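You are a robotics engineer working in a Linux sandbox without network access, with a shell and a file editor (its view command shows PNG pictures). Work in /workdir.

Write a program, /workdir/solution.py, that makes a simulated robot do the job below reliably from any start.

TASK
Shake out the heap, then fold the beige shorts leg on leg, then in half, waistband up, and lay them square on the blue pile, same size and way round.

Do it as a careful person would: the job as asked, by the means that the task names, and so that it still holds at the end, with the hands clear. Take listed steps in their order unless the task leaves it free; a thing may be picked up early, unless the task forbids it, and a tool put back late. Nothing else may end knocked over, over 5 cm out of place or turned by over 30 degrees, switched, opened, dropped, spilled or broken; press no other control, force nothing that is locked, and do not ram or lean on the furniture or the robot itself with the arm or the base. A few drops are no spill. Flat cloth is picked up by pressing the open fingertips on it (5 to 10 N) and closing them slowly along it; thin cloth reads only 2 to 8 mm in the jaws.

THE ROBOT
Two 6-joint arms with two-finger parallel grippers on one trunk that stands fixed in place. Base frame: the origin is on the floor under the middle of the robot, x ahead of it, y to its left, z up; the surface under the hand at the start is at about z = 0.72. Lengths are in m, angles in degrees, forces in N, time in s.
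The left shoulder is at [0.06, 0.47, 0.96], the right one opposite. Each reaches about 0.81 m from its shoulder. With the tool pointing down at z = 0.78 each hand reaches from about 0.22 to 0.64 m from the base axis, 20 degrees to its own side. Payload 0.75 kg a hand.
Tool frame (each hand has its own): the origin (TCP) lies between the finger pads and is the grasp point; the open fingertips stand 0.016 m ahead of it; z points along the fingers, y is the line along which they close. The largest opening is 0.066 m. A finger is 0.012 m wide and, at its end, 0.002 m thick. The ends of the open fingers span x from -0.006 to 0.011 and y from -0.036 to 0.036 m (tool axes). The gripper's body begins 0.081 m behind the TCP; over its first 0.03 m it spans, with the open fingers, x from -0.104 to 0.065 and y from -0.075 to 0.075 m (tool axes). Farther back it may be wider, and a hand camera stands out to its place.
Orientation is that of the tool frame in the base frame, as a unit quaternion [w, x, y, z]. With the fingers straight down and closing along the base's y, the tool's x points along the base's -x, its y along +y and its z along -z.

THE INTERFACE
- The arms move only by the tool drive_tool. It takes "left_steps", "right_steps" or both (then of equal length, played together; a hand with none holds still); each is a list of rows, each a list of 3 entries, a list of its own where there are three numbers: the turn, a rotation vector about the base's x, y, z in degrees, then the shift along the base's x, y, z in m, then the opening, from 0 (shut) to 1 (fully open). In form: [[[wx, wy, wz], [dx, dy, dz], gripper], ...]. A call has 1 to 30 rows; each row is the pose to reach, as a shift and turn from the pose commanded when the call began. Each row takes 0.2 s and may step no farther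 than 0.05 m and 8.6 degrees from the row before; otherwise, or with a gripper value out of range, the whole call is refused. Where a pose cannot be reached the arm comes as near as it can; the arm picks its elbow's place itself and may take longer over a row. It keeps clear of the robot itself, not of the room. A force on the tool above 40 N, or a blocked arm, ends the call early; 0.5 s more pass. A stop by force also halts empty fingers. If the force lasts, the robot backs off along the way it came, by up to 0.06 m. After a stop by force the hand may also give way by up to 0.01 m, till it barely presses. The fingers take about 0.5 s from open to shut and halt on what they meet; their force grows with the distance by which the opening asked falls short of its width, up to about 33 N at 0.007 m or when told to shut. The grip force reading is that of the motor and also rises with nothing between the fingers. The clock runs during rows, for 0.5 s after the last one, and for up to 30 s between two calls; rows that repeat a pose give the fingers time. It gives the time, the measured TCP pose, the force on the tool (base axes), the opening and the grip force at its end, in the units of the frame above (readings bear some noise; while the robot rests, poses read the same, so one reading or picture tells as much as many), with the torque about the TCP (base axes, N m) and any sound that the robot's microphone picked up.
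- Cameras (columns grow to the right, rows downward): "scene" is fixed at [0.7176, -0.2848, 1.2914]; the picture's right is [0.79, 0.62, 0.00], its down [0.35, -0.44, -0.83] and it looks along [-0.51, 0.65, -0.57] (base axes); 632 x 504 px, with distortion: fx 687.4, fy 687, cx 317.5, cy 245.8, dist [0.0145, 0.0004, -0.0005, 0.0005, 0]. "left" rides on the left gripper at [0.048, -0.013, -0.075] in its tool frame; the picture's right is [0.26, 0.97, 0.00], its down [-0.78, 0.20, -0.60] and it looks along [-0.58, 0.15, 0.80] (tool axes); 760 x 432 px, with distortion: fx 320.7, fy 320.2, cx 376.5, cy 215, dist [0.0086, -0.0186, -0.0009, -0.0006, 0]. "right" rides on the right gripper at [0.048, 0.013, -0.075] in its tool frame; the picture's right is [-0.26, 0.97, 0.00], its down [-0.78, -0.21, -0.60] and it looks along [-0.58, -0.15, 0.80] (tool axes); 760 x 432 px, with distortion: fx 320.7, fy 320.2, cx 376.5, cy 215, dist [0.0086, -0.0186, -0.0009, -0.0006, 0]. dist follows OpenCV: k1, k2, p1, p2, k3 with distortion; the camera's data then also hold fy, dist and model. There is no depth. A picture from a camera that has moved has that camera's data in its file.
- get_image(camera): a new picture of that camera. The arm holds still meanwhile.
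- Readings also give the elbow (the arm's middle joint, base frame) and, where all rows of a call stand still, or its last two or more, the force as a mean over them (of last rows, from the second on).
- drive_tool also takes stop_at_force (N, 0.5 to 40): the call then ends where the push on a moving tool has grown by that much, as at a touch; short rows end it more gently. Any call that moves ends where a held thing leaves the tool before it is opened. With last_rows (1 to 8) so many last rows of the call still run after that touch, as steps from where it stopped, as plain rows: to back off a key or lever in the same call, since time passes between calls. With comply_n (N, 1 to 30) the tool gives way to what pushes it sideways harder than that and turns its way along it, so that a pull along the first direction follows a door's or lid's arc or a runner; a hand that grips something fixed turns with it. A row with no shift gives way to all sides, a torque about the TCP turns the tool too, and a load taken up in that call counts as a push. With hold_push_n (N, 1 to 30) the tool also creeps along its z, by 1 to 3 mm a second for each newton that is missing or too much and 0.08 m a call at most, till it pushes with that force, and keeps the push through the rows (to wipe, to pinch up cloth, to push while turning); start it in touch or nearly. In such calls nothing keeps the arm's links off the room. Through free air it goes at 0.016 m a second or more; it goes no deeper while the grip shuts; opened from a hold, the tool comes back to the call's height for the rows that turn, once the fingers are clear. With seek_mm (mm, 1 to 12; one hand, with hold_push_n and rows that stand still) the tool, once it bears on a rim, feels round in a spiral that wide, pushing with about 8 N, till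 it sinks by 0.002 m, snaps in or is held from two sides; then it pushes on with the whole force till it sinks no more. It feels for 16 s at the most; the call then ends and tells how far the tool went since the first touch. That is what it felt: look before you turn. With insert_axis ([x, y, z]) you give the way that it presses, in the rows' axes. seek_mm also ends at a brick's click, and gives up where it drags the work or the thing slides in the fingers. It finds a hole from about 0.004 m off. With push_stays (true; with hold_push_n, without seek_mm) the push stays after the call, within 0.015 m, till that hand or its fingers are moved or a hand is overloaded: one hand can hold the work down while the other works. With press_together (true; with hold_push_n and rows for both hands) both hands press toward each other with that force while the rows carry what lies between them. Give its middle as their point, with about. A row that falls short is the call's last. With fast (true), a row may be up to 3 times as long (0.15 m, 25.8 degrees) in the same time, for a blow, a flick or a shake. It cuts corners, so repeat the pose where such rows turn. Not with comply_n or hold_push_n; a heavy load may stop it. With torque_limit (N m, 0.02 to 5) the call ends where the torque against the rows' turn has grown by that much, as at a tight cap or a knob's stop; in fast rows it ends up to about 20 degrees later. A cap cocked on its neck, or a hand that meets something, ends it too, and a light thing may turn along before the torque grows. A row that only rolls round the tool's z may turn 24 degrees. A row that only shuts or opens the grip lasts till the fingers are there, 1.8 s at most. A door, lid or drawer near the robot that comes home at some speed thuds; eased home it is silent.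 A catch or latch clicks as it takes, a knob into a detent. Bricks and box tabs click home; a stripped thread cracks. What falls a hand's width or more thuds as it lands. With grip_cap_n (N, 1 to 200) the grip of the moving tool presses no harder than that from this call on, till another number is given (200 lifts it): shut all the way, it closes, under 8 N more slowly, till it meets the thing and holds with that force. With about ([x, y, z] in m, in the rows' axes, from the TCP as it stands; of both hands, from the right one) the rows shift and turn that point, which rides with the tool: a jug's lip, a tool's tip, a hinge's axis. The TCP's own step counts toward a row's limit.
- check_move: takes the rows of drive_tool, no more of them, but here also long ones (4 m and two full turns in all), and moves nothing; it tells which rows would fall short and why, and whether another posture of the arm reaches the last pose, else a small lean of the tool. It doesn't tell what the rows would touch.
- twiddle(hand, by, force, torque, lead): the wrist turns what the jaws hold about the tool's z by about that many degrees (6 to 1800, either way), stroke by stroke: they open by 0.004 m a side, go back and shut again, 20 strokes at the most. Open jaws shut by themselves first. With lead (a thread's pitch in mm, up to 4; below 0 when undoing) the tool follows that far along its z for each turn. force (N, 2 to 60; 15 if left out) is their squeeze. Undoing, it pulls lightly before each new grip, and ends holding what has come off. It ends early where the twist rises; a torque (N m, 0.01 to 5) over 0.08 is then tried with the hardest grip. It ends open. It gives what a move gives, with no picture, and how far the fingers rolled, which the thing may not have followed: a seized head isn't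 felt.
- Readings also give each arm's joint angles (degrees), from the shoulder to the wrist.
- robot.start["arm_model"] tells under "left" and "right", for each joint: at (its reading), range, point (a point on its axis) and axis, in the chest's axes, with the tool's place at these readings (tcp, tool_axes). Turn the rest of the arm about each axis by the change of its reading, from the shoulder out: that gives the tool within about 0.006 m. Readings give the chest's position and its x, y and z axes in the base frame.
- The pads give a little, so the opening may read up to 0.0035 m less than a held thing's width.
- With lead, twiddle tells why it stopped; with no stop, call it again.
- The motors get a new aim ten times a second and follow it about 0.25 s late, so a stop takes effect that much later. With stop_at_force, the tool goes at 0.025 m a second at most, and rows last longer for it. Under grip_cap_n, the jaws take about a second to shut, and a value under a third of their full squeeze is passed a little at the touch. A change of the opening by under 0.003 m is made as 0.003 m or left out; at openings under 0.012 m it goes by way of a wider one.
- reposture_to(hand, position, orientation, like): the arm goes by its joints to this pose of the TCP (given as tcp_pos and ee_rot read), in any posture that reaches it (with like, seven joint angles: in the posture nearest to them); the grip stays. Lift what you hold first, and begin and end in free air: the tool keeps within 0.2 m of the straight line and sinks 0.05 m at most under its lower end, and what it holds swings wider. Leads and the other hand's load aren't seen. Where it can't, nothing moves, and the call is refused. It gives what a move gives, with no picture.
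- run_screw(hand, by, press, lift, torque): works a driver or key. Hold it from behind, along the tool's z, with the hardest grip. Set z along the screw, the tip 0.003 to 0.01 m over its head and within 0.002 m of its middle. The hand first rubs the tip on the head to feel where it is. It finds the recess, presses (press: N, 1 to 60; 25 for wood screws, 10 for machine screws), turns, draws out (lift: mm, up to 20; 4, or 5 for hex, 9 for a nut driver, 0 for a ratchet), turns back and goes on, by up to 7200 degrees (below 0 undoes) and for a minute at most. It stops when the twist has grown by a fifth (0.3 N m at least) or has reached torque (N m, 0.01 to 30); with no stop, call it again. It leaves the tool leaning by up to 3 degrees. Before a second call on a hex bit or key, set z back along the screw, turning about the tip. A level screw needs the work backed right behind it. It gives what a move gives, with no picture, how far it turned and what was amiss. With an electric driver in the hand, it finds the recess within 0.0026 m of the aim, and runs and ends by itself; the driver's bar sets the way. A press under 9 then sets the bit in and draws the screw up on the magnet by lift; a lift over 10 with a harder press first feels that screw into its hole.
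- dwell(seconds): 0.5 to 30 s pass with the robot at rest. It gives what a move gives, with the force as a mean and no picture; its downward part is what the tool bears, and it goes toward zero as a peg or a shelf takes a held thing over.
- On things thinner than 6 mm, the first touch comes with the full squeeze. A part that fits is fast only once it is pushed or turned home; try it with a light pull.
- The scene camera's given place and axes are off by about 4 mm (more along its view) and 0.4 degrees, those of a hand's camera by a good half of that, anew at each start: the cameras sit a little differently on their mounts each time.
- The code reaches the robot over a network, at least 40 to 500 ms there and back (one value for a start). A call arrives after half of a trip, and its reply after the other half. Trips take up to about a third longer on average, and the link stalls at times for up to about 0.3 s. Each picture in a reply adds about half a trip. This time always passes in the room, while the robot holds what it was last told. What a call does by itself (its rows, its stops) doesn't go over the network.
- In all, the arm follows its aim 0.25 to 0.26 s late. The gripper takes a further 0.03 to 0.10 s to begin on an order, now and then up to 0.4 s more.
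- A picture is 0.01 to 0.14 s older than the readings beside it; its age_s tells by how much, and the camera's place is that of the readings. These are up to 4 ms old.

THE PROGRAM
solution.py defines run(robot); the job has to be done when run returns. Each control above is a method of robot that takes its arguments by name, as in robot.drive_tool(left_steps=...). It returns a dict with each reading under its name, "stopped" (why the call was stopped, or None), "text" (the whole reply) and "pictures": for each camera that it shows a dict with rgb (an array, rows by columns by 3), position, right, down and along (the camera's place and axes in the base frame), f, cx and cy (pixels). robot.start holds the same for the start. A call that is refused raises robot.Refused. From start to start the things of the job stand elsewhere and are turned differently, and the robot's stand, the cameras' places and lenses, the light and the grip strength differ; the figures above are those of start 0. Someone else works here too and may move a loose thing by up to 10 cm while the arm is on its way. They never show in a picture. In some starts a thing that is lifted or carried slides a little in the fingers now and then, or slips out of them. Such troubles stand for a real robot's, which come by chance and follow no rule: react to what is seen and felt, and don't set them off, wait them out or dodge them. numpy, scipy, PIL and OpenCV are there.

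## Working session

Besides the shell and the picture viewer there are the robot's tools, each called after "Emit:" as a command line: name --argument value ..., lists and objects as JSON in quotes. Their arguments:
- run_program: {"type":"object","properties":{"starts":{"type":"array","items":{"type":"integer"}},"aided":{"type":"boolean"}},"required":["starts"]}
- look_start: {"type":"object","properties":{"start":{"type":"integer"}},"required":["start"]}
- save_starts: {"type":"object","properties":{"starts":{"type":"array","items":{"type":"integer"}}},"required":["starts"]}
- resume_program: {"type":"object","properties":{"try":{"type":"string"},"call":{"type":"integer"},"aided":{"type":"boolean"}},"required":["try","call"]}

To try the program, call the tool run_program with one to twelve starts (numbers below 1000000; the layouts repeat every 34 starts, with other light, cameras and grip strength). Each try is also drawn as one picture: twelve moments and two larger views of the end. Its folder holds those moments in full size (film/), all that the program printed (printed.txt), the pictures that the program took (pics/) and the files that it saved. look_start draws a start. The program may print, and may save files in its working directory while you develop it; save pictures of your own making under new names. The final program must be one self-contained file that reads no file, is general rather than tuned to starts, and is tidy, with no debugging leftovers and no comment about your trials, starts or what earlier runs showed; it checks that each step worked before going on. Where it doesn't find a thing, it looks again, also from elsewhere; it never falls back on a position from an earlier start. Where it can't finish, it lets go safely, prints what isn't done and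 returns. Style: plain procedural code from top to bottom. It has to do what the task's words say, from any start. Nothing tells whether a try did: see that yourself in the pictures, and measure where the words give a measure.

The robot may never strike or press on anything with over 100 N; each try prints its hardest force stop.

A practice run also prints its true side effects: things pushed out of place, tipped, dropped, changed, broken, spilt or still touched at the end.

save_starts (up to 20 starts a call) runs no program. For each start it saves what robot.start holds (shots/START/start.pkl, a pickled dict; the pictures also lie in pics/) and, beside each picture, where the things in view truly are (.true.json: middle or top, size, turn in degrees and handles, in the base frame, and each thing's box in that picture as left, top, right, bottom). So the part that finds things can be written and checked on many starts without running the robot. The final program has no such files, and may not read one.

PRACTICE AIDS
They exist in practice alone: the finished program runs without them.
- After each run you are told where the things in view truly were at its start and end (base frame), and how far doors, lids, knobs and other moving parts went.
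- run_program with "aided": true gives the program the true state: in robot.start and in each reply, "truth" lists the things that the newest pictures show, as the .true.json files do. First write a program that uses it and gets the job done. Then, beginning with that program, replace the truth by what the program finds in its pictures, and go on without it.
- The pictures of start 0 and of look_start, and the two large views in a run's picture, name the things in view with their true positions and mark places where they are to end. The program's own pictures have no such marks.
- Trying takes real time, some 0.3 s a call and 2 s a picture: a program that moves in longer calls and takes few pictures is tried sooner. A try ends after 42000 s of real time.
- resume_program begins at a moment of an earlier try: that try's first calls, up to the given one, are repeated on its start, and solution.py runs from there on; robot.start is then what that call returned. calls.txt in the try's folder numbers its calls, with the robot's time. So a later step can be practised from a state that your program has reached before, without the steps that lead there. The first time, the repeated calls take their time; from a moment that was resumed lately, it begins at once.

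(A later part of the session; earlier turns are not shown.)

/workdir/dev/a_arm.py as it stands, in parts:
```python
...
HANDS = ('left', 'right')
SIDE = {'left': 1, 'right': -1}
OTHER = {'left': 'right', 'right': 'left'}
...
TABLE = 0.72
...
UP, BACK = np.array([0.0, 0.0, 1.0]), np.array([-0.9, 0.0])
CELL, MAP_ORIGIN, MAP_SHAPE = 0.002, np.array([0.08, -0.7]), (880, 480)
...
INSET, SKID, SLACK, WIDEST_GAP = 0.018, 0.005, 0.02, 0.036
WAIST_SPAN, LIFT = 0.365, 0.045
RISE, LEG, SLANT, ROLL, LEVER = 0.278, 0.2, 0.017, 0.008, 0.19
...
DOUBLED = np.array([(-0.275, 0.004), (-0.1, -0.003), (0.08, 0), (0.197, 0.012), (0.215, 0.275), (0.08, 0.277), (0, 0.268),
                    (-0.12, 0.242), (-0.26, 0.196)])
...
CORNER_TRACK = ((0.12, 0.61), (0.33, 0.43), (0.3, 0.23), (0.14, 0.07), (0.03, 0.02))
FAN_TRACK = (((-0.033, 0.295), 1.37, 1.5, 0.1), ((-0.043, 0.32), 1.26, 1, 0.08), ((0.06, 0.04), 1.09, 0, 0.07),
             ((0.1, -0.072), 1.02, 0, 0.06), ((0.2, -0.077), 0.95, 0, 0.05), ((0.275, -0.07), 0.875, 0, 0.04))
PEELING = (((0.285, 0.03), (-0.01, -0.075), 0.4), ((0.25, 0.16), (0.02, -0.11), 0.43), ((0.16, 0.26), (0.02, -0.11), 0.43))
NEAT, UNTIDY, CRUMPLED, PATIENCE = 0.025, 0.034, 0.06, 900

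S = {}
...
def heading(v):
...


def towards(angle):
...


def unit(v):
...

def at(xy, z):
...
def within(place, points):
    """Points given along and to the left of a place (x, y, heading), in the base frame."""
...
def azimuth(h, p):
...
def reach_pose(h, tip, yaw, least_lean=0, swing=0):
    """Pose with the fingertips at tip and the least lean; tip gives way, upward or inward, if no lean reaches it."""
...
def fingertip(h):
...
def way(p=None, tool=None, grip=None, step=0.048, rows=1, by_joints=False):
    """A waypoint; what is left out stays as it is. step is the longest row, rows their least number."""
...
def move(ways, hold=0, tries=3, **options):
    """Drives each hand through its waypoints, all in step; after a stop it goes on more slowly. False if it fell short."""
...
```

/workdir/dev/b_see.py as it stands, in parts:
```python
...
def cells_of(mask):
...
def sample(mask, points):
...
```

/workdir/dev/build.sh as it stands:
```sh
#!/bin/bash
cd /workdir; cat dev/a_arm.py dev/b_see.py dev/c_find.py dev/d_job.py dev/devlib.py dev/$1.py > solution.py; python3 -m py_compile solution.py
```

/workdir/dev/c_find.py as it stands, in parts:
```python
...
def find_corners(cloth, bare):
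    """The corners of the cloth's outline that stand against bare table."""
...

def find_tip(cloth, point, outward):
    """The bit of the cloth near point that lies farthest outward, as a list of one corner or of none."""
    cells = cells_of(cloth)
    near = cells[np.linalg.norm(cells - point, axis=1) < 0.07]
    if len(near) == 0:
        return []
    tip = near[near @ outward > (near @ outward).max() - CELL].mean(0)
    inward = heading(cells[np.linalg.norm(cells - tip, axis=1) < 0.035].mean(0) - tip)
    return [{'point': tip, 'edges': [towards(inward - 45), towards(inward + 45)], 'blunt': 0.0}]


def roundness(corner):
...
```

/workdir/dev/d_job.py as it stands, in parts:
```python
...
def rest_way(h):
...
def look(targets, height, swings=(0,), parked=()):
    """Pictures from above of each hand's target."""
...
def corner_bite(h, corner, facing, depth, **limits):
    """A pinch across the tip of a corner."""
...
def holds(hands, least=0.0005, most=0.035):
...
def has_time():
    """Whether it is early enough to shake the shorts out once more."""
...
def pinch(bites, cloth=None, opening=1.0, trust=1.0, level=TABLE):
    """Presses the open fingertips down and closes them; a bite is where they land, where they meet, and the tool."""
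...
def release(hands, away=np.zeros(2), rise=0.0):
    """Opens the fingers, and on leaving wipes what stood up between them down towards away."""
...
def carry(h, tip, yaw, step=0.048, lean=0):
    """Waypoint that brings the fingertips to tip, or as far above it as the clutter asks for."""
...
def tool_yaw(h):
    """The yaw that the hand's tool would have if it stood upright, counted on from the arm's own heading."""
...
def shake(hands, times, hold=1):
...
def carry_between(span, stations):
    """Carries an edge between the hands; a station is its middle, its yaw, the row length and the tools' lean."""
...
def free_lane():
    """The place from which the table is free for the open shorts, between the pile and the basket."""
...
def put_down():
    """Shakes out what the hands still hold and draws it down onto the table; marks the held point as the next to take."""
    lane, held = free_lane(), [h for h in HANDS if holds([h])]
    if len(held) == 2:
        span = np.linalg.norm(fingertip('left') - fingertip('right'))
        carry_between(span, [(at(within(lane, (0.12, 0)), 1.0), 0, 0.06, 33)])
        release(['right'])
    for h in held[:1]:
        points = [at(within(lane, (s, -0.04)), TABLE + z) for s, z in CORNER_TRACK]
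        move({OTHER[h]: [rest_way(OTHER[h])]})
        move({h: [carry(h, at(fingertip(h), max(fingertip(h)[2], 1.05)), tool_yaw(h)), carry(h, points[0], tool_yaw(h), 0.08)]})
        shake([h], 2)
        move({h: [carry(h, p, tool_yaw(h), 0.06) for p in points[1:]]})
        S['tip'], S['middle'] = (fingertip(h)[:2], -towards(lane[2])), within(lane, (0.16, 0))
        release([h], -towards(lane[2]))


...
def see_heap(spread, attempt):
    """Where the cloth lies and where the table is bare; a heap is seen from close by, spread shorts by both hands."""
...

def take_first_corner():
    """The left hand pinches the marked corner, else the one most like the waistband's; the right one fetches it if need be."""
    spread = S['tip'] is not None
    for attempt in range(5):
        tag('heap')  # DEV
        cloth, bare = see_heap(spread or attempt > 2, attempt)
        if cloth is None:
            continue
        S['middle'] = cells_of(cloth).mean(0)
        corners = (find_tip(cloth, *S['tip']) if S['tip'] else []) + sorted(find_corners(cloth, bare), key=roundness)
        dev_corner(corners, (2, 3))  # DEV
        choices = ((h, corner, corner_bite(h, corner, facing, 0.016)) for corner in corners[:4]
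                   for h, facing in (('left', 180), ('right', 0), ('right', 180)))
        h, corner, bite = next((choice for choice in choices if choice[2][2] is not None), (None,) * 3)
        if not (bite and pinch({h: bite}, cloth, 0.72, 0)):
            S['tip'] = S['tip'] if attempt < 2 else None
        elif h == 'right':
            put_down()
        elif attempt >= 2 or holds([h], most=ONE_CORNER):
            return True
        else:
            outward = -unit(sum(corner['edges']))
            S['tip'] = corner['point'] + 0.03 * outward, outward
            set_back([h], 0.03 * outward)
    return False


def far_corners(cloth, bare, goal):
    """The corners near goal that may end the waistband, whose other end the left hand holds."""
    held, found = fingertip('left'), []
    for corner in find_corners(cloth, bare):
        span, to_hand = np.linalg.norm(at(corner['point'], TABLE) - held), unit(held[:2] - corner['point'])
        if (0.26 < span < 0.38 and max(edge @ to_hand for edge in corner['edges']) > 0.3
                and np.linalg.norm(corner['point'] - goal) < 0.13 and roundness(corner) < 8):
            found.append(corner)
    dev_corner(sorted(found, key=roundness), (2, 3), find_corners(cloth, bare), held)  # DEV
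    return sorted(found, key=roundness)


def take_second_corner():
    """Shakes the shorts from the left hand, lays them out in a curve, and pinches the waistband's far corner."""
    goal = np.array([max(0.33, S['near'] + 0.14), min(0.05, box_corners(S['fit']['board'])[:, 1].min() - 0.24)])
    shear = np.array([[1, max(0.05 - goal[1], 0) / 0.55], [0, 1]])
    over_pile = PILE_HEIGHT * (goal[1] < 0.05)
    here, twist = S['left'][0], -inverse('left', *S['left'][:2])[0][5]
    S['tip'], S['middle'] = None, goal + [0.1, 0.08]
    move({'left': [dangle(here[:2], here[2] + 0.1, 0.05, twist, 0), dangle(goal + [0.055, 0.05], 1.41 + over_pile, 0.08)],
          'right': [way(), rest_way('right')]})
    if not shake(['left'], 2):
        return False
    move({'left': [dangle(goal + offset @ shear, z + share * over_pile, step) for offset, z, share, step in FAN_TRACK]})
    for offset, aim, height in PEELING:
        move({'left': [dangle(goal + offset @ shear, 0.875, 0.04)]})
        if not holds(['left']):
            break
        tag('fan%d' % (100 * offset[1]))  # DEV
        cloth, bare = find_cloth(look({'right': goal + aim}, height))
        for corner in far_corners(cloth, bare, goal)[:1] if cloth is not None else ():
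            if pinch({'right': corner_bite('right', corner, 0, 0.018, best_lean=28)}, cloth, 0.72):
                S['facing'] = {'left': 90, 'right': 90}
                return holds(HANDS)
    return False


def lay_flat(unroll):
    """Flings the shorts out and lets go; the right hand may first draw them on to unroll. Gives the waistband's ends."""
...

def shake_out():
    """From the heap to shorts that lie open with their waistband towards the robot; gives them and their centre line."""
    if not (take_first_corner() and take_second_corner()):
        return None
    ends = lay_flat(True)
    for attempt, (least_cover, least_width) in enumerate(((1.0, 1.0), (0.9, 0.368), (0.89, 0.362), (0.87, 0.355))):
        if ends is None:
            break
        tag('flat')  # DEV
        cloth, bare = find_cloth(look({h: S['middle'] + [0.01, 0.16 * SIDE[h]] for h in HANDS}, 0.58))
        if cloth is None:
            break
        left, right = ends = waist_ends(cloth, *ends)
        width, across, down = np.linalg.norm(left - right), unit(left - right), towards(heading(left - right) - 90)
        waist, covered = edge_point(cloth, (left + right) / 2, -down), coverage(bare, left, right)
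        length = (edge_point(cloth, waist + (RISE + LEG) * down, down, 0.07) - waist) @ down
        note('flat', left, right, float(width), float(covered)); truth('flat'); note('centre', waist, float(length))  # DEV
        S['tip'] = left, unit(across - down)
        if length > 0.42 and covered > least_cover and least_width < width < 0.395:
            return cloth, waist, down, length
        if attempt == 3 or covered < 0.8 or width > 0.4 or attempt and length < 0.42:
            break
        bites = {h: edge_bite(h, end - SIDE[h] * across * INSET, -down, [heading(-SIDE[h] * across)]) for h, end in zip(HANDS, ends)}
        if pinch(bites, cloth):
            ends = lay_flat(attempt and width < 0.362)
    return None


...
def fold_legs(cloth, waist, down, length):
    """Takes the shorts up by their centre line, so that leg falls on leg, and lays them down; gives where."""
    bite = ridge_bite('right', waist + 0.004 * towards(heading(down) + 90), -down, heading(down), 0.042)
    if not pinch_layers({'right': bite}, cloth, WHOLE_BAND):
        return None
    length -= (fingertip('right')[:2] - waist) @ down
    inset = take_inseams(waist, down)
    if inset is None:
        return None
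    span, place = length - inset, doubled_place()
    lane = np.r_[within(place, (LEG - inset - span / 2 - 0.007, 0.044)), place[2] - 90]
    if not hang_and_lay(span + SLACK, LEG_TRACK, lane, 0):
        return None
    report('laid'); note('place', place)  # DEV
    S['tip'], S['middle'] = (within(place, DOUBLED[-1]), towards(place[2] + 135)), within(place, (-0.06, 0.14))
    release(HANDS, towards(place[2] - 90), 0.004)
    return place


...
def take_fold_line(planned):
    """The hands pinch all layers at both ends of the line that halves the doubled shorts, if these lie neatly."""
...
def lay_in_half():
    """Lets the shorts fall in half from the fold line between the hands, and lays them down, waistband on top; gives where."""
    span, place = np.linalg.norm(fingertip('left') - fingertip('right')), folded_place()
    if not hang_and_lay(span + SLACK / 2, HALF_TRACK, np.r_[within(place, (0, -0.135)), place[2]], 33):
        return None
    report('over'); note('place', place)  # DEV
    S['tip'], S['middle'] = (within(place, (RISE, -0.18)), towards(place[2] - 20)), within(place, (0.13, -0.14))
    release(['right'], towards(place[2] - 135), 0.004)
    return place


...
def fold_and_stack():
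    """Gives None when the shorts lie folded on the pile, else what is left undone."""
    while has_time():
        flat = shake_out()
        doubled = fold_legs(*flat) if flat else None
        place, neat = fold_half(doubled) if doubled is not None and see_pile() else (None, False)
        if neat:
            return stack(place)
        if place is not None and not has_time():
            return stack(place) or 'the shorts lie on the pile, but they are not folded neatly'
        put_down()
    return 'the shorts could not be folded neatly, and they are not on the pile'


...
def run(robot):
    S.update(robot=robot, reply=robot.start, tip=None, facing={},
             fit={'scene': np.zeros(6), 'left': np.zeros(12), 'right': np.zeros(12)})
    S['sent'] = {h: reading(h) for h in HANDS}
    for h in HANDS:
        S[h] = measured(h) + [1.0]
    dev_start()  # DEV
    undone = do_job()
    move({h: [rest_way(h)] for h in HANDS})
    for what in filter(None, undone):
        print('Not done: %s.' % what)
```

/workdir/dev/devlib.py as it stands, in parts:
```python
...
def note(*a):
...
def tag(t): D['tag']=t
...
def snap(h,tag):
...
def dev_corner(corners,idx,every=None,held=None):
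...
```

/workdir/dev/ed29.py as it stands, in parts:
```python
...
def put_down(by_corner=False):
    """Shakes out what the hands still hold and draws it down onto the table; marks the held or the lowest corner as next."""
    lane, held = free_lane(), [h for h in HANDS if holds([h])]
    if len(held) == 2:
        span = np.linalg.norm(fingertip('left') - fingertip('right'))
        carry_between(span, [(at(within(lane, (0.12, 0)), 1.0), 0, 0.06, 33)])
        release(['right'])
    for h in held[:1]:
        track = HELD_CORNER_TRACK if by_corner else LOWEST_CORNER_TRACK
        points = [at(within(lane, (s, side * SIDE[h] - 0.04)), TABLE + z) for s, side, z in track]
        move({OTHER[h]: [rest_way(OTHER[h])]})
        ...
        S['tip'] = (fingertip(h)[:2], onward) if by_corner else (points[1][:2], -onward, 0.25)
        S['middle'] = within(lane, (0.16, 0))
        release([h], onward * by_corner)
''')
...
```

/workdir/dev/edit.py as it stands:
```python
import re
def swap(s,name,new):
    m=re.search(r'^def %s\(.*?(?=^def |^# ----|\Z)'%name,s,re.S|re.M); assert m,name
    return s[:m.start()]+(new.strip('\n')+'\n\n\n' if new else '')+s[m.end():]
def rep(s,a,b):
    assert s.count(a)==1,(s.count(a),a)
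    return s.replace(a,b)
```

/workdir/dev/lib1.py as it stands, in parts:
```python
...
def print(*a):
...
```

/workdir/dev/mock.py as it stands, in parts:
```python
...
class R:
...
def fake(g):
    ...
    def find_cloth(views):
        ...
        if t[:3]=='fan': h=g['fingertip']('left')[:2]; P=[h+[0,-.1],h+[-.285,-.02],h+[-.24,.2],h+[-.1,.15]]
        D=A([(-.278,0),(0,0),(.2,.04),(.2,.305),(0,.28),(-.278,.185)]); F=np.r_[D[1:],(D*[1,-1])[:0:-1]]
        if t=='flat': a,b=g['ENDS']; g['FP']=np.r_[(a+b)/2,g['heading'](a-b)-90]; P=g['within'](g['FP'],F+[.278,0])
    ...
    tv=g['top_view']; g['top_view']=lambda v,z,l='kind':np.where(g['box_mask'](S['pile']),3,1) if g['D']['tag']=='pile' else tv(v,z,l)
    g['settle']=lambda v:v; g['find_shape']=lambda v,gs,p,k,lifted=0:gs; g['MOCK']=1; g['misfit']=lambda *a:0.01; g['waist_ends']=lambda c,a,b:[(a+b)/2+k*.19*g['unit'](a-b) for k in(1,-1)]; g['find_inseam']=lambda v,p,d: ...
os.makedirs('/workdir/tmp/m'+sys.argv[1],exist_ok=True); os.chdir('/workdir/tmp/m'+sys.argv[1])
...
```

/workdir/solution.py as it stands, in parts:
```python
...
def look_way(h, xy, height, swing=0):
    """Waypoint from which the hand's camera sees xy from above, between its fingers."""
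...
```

View /workdir/tmp/a.png

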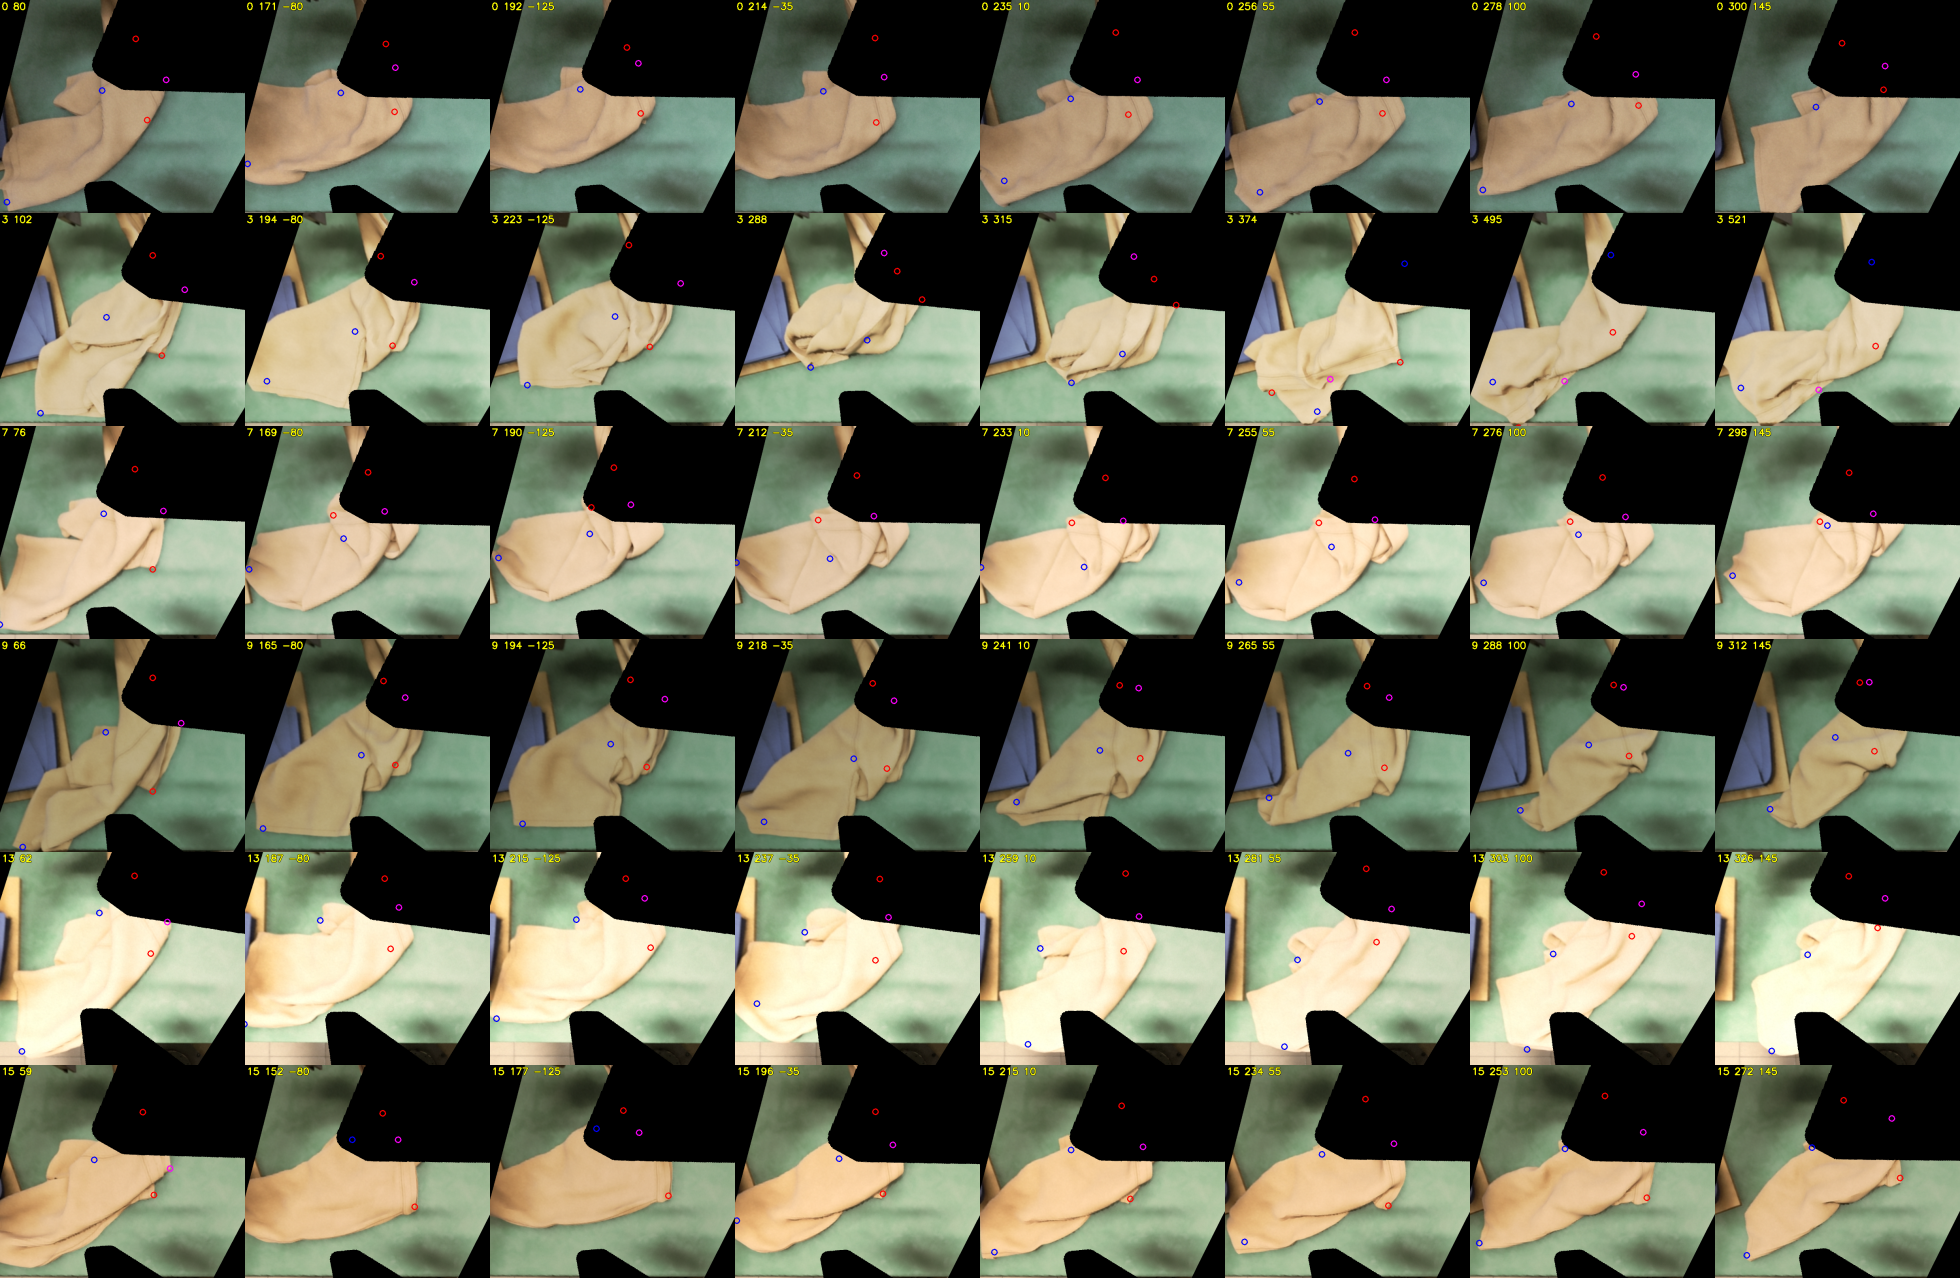

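```bash
cd /workdir/dev; for f in a_arm b_see c_find d_job; do cp $f.py ${f}_030.py; done; cat > ed31.py <<'EOF'
from edit import *
a,c,d=(open(f+'_030.py').read() for f in('a_arm','c_find','d_job'))
i=a.index('FAN_TRACK'); j=a.index('NEAT, UNTIDY')
a=a[:i]+'''TRAIL_TRACK = ((0, 0.72), (0.1, 0.66), (0.2, 0.56), (0.3, 0.44), (0.35, 0.35))
HEM_TRACK = ((-0.02, 0.54, 0.06), (-0.015, 0.48, 0.025), (0.1, 0.385, 0.075), (0.2, 0.27, 0.075), (0.27, 0.17, 0.06), (0.3, 0.09, 0.05))
'''+a[j:]
a=rep(a,"WAIST_SPAN, LIFT = 0.365, 0.045","WAIST_SPAN, HEM_SPAN, LIFT = 0.365, 0.58, 0.045")
c=swap(c,'find_tip','''
def find_tip(cloth, point, outward):
    """The bit of the cloth within reach of point that lies farthest outward, as a list of one corner or of none."""
    cells = cells_of(cloth)
    near = cells[np.linalg.norm(cells - point, axis=1) < 0.25]
    if len(near) == 0:
        return []
    tip = near[near @ outward > (near @ outward).max() - CELL].mean(0)
    inward = heading(cells[np.linalg.norm(cells - tip, axis=1) < 0.035].mean(0) - tip)
    return [{'point': tip, 'edges': [towards(inward - 45), towards(inward + 45)], 'blunt': 0.0}]
''')
d=swap(d,'dangle','''
def dangle(h, xy, z, step):
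    """Waypoint for a hand while the shorts hang from it alone."""
    return way(*reach_pose(h, at(xy, z), azimuth(h, xy) - 80 * SIDE[h], 42), step=step, by_joints=True)
''')
d=rep(d,"draws it down onto the table; marks the held point as the next to take.","draws it down onto the table.")
d=rep(d,"        S['tip'], S['middle'] = (fingertip(h)[:2], -towards(lane[2])), within(lane, (0.16, 0))\n","        S['middle'] = within(lane, (0.16, 0))\n")
d=swap(d,'take_first_corner','''
def take_any_corner(spread):
    """One hand pinches the squarest corner of the cloth that is within reach; gives that hand."""
    for attempt in range(5):
        tag('heap')  # DEV
        cloth, bare = see_heap(spread or attempt > 2, attempt)
        if cloth is None:
            continue
        S['middle'] = cells_of(cloth).mean(0)
        corners = sorted(find_corners(cloth, bare), key=roundness)[:4] + find_tip(cloth, S['middle'], towards(180 + 70 * attempt))
        dev_corner(corners, (0, 1, 2, 3))  # DEV
        bites = ((h, corner_bite(h, corner, facing, 0.016)) for corner in corners for h in HANDS for facing in (180, 0))
        h, bite = next(((h, bite) for h, bite in bites if bite[2] is not None), (None, None))
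        if bite and pinch({h: bite}, cloth, 0.72, 0):
            return h
    return None
''')
d=swap(d,'far_corners','')
d=swap(d,'take_second_corner','''
def take_lowest_corner(h):
    """The hand h shakes the shorts and trails their lowest corner over the table, where the other hand pinches it."""
    lane, other = free_lane(), OTHER[h]
    lane = np.array([lane[0], 0, np.interp(lane[1], (-0.03, 0.05), (12, 30)) if h == 'left' else -30])
    S['middle'], here = within(lane, (0.16, 0)), fingertip(h)
    move({h: [carry(h, here + 0.1 * UP, tool_yaw(h)), dangle(h, lane[:2] + [0.06, 0.07 * SIDE[h]], 1.46, 0.08)],
          other: [rest_way(other), way()]})
    if not shake([h], 2):
        return False
    dev_held('hang', [h])  # DEV
    move({h: [dangle(h, within(lane, (s, 0)), TABLE + z, 0.05) for s, z in TRAIL_TRACK]})
    aim = within(lane, (0.07, 0))
    for attempt in range(3):
        if not holds([h]):
            break
        tag('trail')  # DEV
        cloth, bare = find_cloth(look({other: aim}, 0.46 - 0.02 * attempt))
        for corner in find_tip(cloth, lane[:2], -towards(lane[2])) if cloth is not None else ():
            aim = corner['point']
            dev_corner([corner], (0, 1))  # DEV
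            in_view = sample(bare, aim - 0.015 * towards(lane[2]))
            if in_view and pinch({other: corner_bite(other, corner, 0, 0.018, best_lean=28)}, cloth, 0.72):
                return holds(HANDS)
    return False


def lay_by_hems():
    """Shakes the shorts upside down by both legs and lays them away from the robot; gives the waistband's ends."""
    lane = free_lane()
    stations = [(at(within(lane, (s, 0)), TABLE + z), lane[2], step, 45) for s, z, step in HEM_TRACK]
    S['facing'], S['middle'] = {h: -90 * SIDE[h] for h in HANDS}, within(lane, (0.1, 0))
    if not (carry_between(HEM_SPAN - 0.16, [([0.44, lane[1], 1.12], 0, 0.06, 45)])
            and carry_between(HEM_SPAN, [([0.38, lane[1], 1.36], lane[2], 0.06, 54)]) and shake(HANDS, 3, 2)):
        return None
    dev_held('hems', HANDS)  # DEV
    if not (carry_between(HEM_SPAN, stations[:4]) and carry_between(HEM_SPAN - 0.18, stations[4:])):
        return None
    release(HANDS)
    return within(lane, [(0.02, 0.19), (0.02, -0.19)])
''')
d=rep(d,"def shake_out():","def shake_out(spread):")
d=rep(d,"""    if not (take_first_corner() and take_second_corner()):
        return None
    ends = lay_flat(True)
""","""    h = take_any_corner(spread)
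    if not (h and take_lowest_corner(h)):
        return None
    release([h])
    ends = lay_by_hems() if take_lowest_corner(OTHER[h]) else None
""")
d=rep(d,"        S['tip'] = left, unit(across - down)\n","")
d=rep(d,"covered < 0.8 or width > 0.4 or attempt and length < 0.42:","covered < (0.8 if attempt else 0.6) or not 0.31 < width < 0.41 or attempt and length < 0.42:")
d=rep(d,"    S['tip'], S['middle'] = (within(place, DOUBLED[-1]), towards(place[2] + 135)), within(place, (-0.06, 0.14))\n","    S['middle'] = within(place, (-0.06, 0.14))\n")
d=rep(d,"    S['tip'], S['middle'] = (within(place, (RISE, -0.18)), towards(place[2] - 20)), within(place, (0.13, -0.14))\n","    S['middle'] = within(place, (0.13, -0.14))\n")
d=rep(d,"    while has_time():\n        flat = shake_out()\n","    spread = False\n    while has_time():\n        flat, spread = shake_out(spread), True\n")
d=rep(d,"tip=None, ","")
for f,s in(('a_arm',a),('c_find',c),('d_job',d)): open(f+'.py','w').write(s)
EOF
python3 ed31.py; cat > e27.py <<'EOF'
DEV_END=600
def variant(v):
    return {'STAGE':(0,0,1,2)[v%4]}
class DevStop(Exception): pass
_record=record
def record(*a):
    _record(*a)
    if S['reply']['time_s']>DEV_END and not globals().get('MOCK'): raise DevStop
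def dev_held(what,hands):
    t=snap('scene',what)
    if t:
        P=np.array(t['own_corners']+[t['neck']]); N=['H0','H1','W2','W3','P']; out=[]
        for h in hands:
            dd=np.linalg.norm(P-fingertip(h),axis=1); out.append('%s %s w%.1f'%(h[0],'+'.join('%s:%d'%(N[i],dd[i]*1000) for i in np.argsort(dd)[:2] if dd[i]<.09) or '?',S['reply'][h+'_width']*1000))
        note('HELD',what,*out,'z',((P[:,2]-TABLE)*100).round().astype(int),'WW',float(np.linalg.norm(P[2]-P[3])))
_so=shake_out
def shake_out(spread):
    D['restarts']=D.get('restarts',-1)+1; note('PASS',D['restarts'])
    return _so(spread)
def fold_and_stack():
    spread=False
    for _ in range(2 if globals().get('MOCK') else 99):
        flat,spread=shake_out(spread),True
        note('RESULT',bool(flat))
        if flat and STAGE:
            doubled=fold_legs(*flat)
            if doubled is not None and STAGE==2 and take_fold_line(doubled):
                lay_in_half()
        put_down()
_run=run
def run(robot):
    try: _run(robot)
    except DevStop: print('dev stop')
EOF
python3 - <<'EOF'
s=open('/workdir/dev/mock.py').read()
if "t=='trail'" not in s:
    s=s.replace("        D=A([(-.278,0)","        if t=='trail': sg=1 if g['fingertip']('left')[0]>g['fingertip']('right')[0] else -1; P=g['within'](A([.31,0,25*sg]),A([(0,0),(.12,.1),(.3,.1),(.3,-.1),(.12,-.1)])+[np.random.choice([.02,.06,.15]),0])\n        D=A([(-.278,0)")
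    s=s.replace("lf=g['lay_flat'];","lh=g.get('lay_by_hems'); g['lay_by_hems']=lambda:g.update(ENDS=lh()) or g['ENDS']; lf=g['lay_flat'];")
    open('/workdir/dev/mock.py','w').write(s)
EOF
cd /workdir; dev/build.sh e27; timeout 550 python3 dev/mock.py 181 185 153 90 200 2>&1 | cut -c1-170
```

```text
[0|122.6] RESULT True
[0|157.3] place [0.57, 0.1, 103.0]
[1|186.5] place [0.43, 0.31, -25.0]
[2|314.9] RESULT True
[2|349.6] place [0.57, 0.1, 103.0]
[3|378.8] place [0.43, 0.31, -25.0]
[0|122.0] RESULT True
[0|156.7] place [0.57, 0.11, 103.0]
[1|272.0] RESULT True
[1|306.7] place [0.57, 0.11, 103.0]
[0|120.2] RESULT True
[1|154.7] place [0.57, 0.06, 106.0]
[1|183.9] place [0.385, 0.19, -10.0]
[2|311.9] RESULT True
[2|346.4] place [0.57, 0.06, 106.0]
[3|375.6] place [0.385, 0.19, -10.0]
[0|122.0] RESULT True
[0|122.8] RESULT True
[1|157.5] place [0.58, 0.09, 103.0]
[1|186.5] place [0.4, 0.265, -20.0]
[2|314.5] RESULT True
[2|349.2] place [0.58, 0.09, 103.0]
[3|378.2] place [0.4, 0.265, -20.0]
181 time 415 basket
185 time 329 basket
153 time 410 basket
90 time 254 basket
200 time 414 basket
```

```bash
cd /workdir; cat > tmp/p.py <<'EOF'
import numpy as np
g={}; exec(open('/workdir/solution.py').read(),g); globals().update(g)
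S['fit']={'left':np.zeros(12),'right':np.zeros(12)}
for h,turn in(('left',30),('left',12),('right',-30)):
    lane=np.array([.31,0,turn]); print(h,turn)
    for xy,z in [(lane[:2]+[.06,.07*SIDE[h]],1.46)]+[(within(lane,(s,0)),TABLE+z) for s,z in TRAIL_TRACK]:
        p,t,_=dangle(h,xy,z,.05)['pose']; print('  ',at(xy,z).round(2),(p+.012*t.apply(UP)).round(2),t.apply(UP).round(2),t.apply([1,0,0]).round(2))
    for s in(.07,.18):
        p,t,_=look_way(OTHER[h],within(lane,(s,0)),.44)['pose']; print('  look',p.round(2),t.apply(UP).round(2))
EOF
python3 tmp/p.py
```

```text
left 30
   [0.37 0.07 1.46] [0.37 0.07 1.46] [ 0.61 -0.79 -0.  ] [ 0.78  0.6  -0.17]
   [0.31 0.   1.44] [0.31 0.   1.44] [ 0.47 -0.88  0.  ] [ 0.87  0.46 -0.17]
   [0.4  0.05 1.38] [0.4  0.05 1.38] [ 0.6  -0.75 -0.26] [ 0.74  0.65 -0.17]
   [0.48 0.1  1.28] [0.48 0.1  1.28] [ 0.63 -0.55 -0.54] [ 0.58  0.8  -0.15]
   [0.57 0.15 1.16] [0.57 0.15 1.16] [ 0.6  -0.38 -0.71] [ 0.42  0.9  -0.12]
   [0.61 0.17 1.07] [0.61 0.17 1.07] [ 0.59 -0.31 -0.74] [ 0.35  0.93 -0.12]
  look [0.27 0.04 1.08] [ 0.47  0.76 -0.45]
  look [0.35 0.08 1.09] [ 0.54  0.75 -0.39]
left 12
   [0.37 0.07 1.46] [0.37 0.07 1.46] [ 0.61 -0.79 -0.  ] [ 0.78  0.6  -0.17]
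   [0.31 0.   1.44] [0.31 0.   1.44] [ 0.47 -0.88  0.  ] [ 0.87  0.46 -0.17]
   [0.41 0.02 1.38] [0.41 0.02 1.38] [ 0.6  -0.78 -0.16] [ 0.76  0.62 -0.17]
   [0.51 0.04 1.28] [0.51 0.04 1.28] [ 0.67 -0.65 -0.36] [ 0.64  0.75 -0.16]
   [0.6  0.06 1.16] [0.6  0.06 1.16] [ 0.71 -0.53 -0.45] [ 0.53  0.84 -0.15]
   [0.65 0.07 1.07] [0.65 0.07 1.07] [ 0.72 -0.48 -0.5 ] [ 0.48  0.87 -0.15]
  look [0.28 0.02 1.08] [ 0.49  0.74 -0.45]
  look [0.37 0.04 1.09] [ 0.59  0.7  -0.39]
right -30
   [ 0.37 -0.07  1.46] [ 0.37 -0.07  1.46] [ 0.61  0.79 -0.  ] [ 0.78 -0.6  -0.17]
   [0.31 0.   1.44] [0.31 0.   1.44] [ 0.47  0.88 -0.  ] [ 0.87 -0.46 -0.17]
   [ 0.4  -0.05  1.38] [ 0.4  -0.05  1.38] [ 0.6   0.75 -0.26] [ 0.74 -0.65 -0.17]
   [ 0.48 -0.1   1.28] [ 0.48 -0.1   1.28] [ 0.63  0.55 -0.54] [ 0.58 -0.8  -0.15]
   [ 0.57 -0.15  1.16] [ 0.57 -0.15  1.16] [ 0.6   0.38 -0.71] [ 0.42 -0.9  -0.12]
   [ 0.61 -0.17  1.07] [ 0.61 -0.17  1.07] [ 0.59  0.31 -0.74] [ 0.35 -0.93 -0.12]
  look [ 0.27 -0.04  1.08] [ 0.47 -0.76 -0.45]
  look [ 0.35 -0.08  1.09] [ 0.54 -0.75 -0.39]
```

Emit:
run_program --starts '[277,274,289,278,293,299,303,304,298,272,290,302]' --aided true

```text
start 277: the program ran to its end; ended at 603 s after 324 calls; force stops 0; side effects: shorts is still touched; picture: runs/031_start277/film.png
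truly, at the start (base frame, m): beige shorts middle [0.449, -0.019, 0.753], its own corners (two of the hem, then the upper outer ends) [[0.403, -0.009, 0.721], [0.412, -0.139, 0.721], [0.517, -0.137, 0.726], [0.542, 0.011, 0.722]], the middle of its top edge [0.469, -0.095, 0.721], 18% lying open; folded blue shorts middle [0.441, 0.371, 0.752], turned -110.0 degrees; folded blue shorts middle [0.449, 0.375, 0.736], turned -112.0 degrees; pile board middle [0.447, 0.375, 0.724], turned -111.0 degrees; work basket middle [0.616, -0.398, 0.765], turned -3.0 degrees
truly, at the end (base frame, m): beige shorts middle [0.387, 0.076, 1.215], its own corners (two of the hem, then the upper outer ends) [[0.423, -0.207, 1.312], [0.376, 0.052, 0.938], [0.335, 0.272, 1.148], [0.366, 0.205, 1.277]], the middle of its top edge [0.308, 0.188, 1.115], 19% lying open
dev stop

start 274: the program ran to its end; ended at 616 s after 328 calls; force stops 0; side effects: shorts is still touched; picture: runs/031_start274/film.png
truly, at the start (base frame, m): beige shorts middle [0.461, -0.061, 0.753], its own corners (two of the hem, then the upper outer ends) [[0.507, -0.071, 0.721], [0.498, 0.059, 0.721], [0.393, 0.057, 0.726], [0.368, -0.091, 0.722]], the middle of its top edge [0.441, 0.015, 0.721], 18% lying open
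truly, at the end (base frame, m): beige shorts middle [0.397, -0.046, 1.189], its own corners (two of the hem, then the upper outer ends) [[0.366, -0.099, 1.335], [0.377, -0.099, 0.909], [0.4, 0.02, 0.959], [0.267, -0.028, 1.207]], the middle of its top edge [0.36, -0.079, 1.093], 11% lying open; folded blue shorts middle [0.447, 0.386, 0.752], turned -108.0 degrees; folded blue shorts middle [0.455, 0.39, 0.736], turned -111.0 degrees; pile board middle [0.453, 0.39, 0.724], turned -109.0 degrees
dev stop

start 289: the program ran to its end; ended at 607 s after 325 calls; force stops 1, the hardest at 50 N; side effects: shorts is still touched; picture: runs/031_start289/film.png
truly, at the start (base frame, m): beige shorts middle [0.461, -0.06, 0.753], its own corners (two of the hem, then the upper outer ends) [[0.507, -0.071, 0.721], [0.498, 0.059, 0.721], [0.393, 0.058, 0.726], [0.368, -0.091, 0.722]], the middle of its top edge [0.441, 0.015, 0.721], 18% lying open; folded blue shorts middle [0.387, 0.389, 0.752], turned -101.0 degrees; pile board middle [0.391, 0.394, 0.724], turned -102.0 degrees; folded blue shorts middle [0.393, 0.394, 0.736], turned -103.0 degrees
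truly, at the end (base frame, m): beige shorts middle [0.586, 0.126, 0.813], its own corners (two of the hem, then the upper outer ends) [[0.704, 0.127, 0.925], [0.609, 0.176, 0.723], [0.511, 0.19, 0.725], [0.645, 0.237, 0.792]], the middle of its top edge [0.541, 0.184, 0.741], 17% lying open
dev stop

start 278: the program ran to its end; ended at 602 s after 311 calls; force stops 1, the hardest at 40 N; side effects: shorts is still touched; picture: runs/031_start278/film.png
truly, at the start (base frame, m): beige shorts middle [0.411, 0.189, 0.753], its own corners (two of the hem, then the upper outer ends) [[0.457, 0.179, 0.721], [0.448, 0.309, 0.721], [0.343, 0.307, 0.726], [0.318, 0.159, 0.722]], the middle of its top edge [0.391, 0.265, 0.721], 18% lying open; work basket middle [0.573, -0.131, 0.765], turned -9.0 degrees; folded blue shorts middle [0.401, 0.631, 0.752], turned -74.0 degrees; folded blue shorts middle [0.404, 0.638, 0.736], turned -76.0 degrees; pile board middle [0.403, 0.637, 0.724], turned -75.0 degrees
truly, at the end (base frame, m): beige shorts middle [0.377, 0.083, 1.175], its own corners (two of the hem, then the upper outer ends) [[0.376, 0.13, 0.84], [0.457, 0.075, 1.132], [0.435, 0.142, 1.417], [0.353, 0.151, 1.077]], the middle of its top edge [0.392, 0.139, 1.236], 11% lying open
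dev stop

start 293: the program ran to its end; ended at 609 s after 310 calls; force stops 0; side effects: none; picture: runs/031_start293/film.png
truly, at the start (base frame, m): beige shorts middle [0.399, 0.181, 0.753], its own corners (two of the hem, then the upper outer ends) [[0.353, 0.191, 0.721], [0.362, 0.061, 0.721], [0.467, 0.063, 0.726], [0.492, 0.211, 0.722]], the middle of its top edge [0.419, 0.105, 0.721], 18% lying open; work basket middle [0.529, -0.188, 0.765], turned 8.0 degrees; folded blue shorts middle [0.408, 0.643, 0.752], turned -92.0 degrees; folded blue shorts middle [0.414, 0.649, 0.736], turned -95.0 degrees; pile board middle [0.412, 0.649, 0.724], turned -94.0 degrees
truly, at the end (base frame, m): beige shorts middle [0.432, 0.057, 0.728], its own corners (two of the hem, then the upper outer ends) [[0.37, 0.226, 0.748], [0.293, 0.266, 0.732], [0.401, -0.182, 0.727], [0.379, -0.172, 0.735]], the middle of its top edge [0.557, -0.174, 0.752], 47% lying open
dev stop

start 299: the program ran to its end; ended at 609 s after 303 calls; force stops 0; side effects: none; picture: runs/031_start299/film.png
truly, at the start (base frame, m): beige shorts middle [0.411, 0.039, 0.753], its own corners (two of the hem, then the upper outer ends) [[0.457, 0.029, 0.721], [0.448, 0.159, 0.721], [0.343, 0.157, 0.726], [0.318, 0.009, 0.722]], the middle of its top edge [0.391, 0.115, 0.721], 18% lying open; work basket middle [0.56, -0.316, 0.765], turned 7.0 degrees
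truly, at the end (base frame, m): beige shorts middle [0.534, 0.026, 0.738], its own corners (two of the hem, then the upper outer ends) [[0.625, -0.053, 0.722], [0.459, -0.067, 0.722], [0.542, 0.027, 0.733], [0.765, 0.049, 0.738]], the middle of its top edge [0.622, 0.143, 0.74], 32% lying open
dev stop

start 303: the program ran to its end; ended at 609 s after 312 calls; force stops 0; side effects: shorts is still touched; picture: runs/031_start303/film.png
truly, at the start (base frame, m): beige shorts middle [0.461, 0.04, 0.753], its own corners (two of the hem, then the upper outer ends) [[0.507, 0.029, 0.721], [0.498, 0.159, 0.721], [0.393, 0.158, 0.726], [0.368, 0.009, 0.722]], the middle of its top edge [0.441, 0.115, 0.721], 18% lying open; folded blue shorts middle [0.427, 0.54, 0.752], turned -106.0 degrees; work basket middle [0.601, -0.261, 0.765], turned -21.0 degrees; pile board middle [0.432, 0.544, 0.724], turned -107.0 degrees; folded blue shorts middle [0.434, 0.545, 0.736], turned -108.0 degrees
truly, at the end (base frame, m): beige shorts middle [0.401, 0.034, 1.195], its own corners (two of the hem, then the upper outer ends) [[0.338, 0.0, 0.995], [0.323, -0.017, 1.272], [0.469, 0.1, 1.049], [0.404, -0.043, 1.006]], the middle of its top edge [0.487, 0.047, 1.079], 11% lying open
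dev stop

start 304: the program ran to its end; ended at 615 s after 319 calls; force stops 1, the hardest at 40 N; side effects: shorts is still touched; picture: runs/031_start304/film.png
truly, at the start (base frame, m): beige shorts middle [0.461, 0.039, 0.753], its own corners (two of the hem, then the upper outer ends) [[0.507, 0.029, 0.721], [0.498, 0.159, 0.721], [0.393, 0.157, 0.726], [0.368, 0.009, 0.722]], the middle of its top edge [0.441, 0.115, 0.721], 18% lying open; work basket middle [0.641, -0.288, 0.765], turned 15.0 degrees
truly, at the end (base frame, m): beige shorts middle [0.376, 0.084, 1.16], its own corners (two of the hem, then the upper outer ends) [[0.335, 0.088, 0.832], [0.339, 0.167, 1.085], [0.377, 0.047, 1.457], [0.378, -0.013, 1.131]], the middle of its top edge [0.348, 0.02, 1.279], 12% lying open
dev stop

start 298: the program ran to its end; ended at 605 s after 311 calls; force stops 0; side effects: shorts is still touched; picture: runs/031_start298/film.png
truly, at the start (base frame, m): beige shorts middle [0.449, 0.031, 0.753], its own corners (two of the hem, then the upper outer ends) [[0.403, 0.041, 0.721], [0.412, -0.089, 0.721], [0.517, -0.087, 0.726], [0.542, 0.061, 0.722]], the middle of its top edge [0.469, -0.045, 0.721], 18% lying open; work basket middle [0.585, -0.339, 0.765], turned -5.0 degrees
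truly, at the end (base frame, m): beige shorts middle [0.371, 0.094, 1.113], its own corners (two of the hem, then the upper outer ends) [[0.379, 0.05, 0.814], [0.444, 0.052, 1.402], [0.468, 0.132, 1.125], [0.291, 0.175, 0.9]], the middle of its top edge [0.403, 0.135, 1.023], 10% lying open
dev stop

start 272: the program ran to its end; ended at 614 s after 315 calls; force stops 0; side effects: none; picture: runs/031_start272/film.png
truly, at the start (base frame, m): beige shorts middle [0.449, 0.131, 0.753], its own corners (two of the hem, then the upper outer ends) [[0.403, 0.141, 0.721], [0.412, 0.011, 0.721], [0.517, 0.013, 0.726], [0.542, 0.161, 0.722]], the middle of its top edge [0.469, 0.055, 0.721], 18% lying open; work basket middle [0.552, -0.249, 0.765], turned -9.0 degrees; folded blue shorts middle [0.417, 0.54, 0.752], turned -75.0 degrees; folded blue shorts middle [0.42, 0.548, 0.736], turned -77.0 degrees; pile board middle [0.419, 0.547, 0.724], turned -76.0 degrees
truly, at the end (base frame, m): beige shorts middle [0.52, 0.059, 0.725], its own corners (two of the hem, then the upper outer ends) [[0.786, -0.166, 0.738], [0.729, 0.357, 0.737], [0.281, 0.221, 0.724], [0.308, -0.147, 0.735]], the middle of its top edge [0.293, 0.032, 0.722], 90% lying open
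dev stop

start 290: the program ran to its end; ended at 607 s after 312 calls; force stops 1, the hardest at 50 N; side effects: shorts is still touched; picture: runs/031_start290/film.png
truly, at the start (base frame, m): beige shorts middle [0.461, 0.039, 0.753], its own corners (two of the hem, then the upper outer ends) [[0.507, 0.029, 0.721], [0.498, 0.159, 0.721], [0.393, 0.157, 0.726], [0.368, 0.009, 0.722]], the middle of its top edge [0.441, 0.115, 0.721], 18% lying open
truly, at the end (base frame, m): beige shorts middle [0.372, -0.049, 1.182], its own corners (two of the hem, then the upper outer ends) [[0.32, -0.05, 0.861], [0.394, -0.05, 0.972], [0.431, -0.062, 1.421], [0.477, -0.024, 1.216]], the middle of its top edge [0.424, -0.066, 1.382], 9% lying open; folded blue shorts middle [0.462, 0.507, 0.752], turned -84.0 degrees; folded blue shorts middle [0.467, 0.514, 0.736], turned -86.0 degrees; pile board middle [0.465, 0.513, 0.724], turned -85.0 degrees
dev stop

start 302: the program ran to its end; ended at 607 s after 267 calls; force stops 1, the hardest at 40 N; side effects: none; picture: runs/031_start302/film.png
truly, at the start (base frame, m): beige shorts middle [0.449, 0.081, 0.753], its own corners (two of the hem, then the upper outer ends) [[0.403, 0.091, 0.721], [0.412, -0.038, 0.721], [0.517, -0.037, 0.726], [0.542, 0.111, 0.722]], the middle of its top edge [0.469, 0.005, 0.721], 18% lying open; folded blue shorts middle [0.386, 0.465, 0.752], turned -100.0 degrees; folded blue shorts middle [0.393, 0.47, 0.736], turned -103.0 degrees; pile board middle [0.391, 0.469, 0.724], turned -101.0 degrees
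truly, at the end (base frame, m): beige shorts middle [0.566, 0.018, 0.745], its own corners (two of the hem, then the upper outer ends) [[0.601, 0.092, 0.721], [0.462, 0.053, 0.722], [0.461, -0.1, 0.726], [0.457, -0.022, 0.729]], the middle of its top edge [0.349, 0.002, 0.725], 27% lying open
dev stop
```

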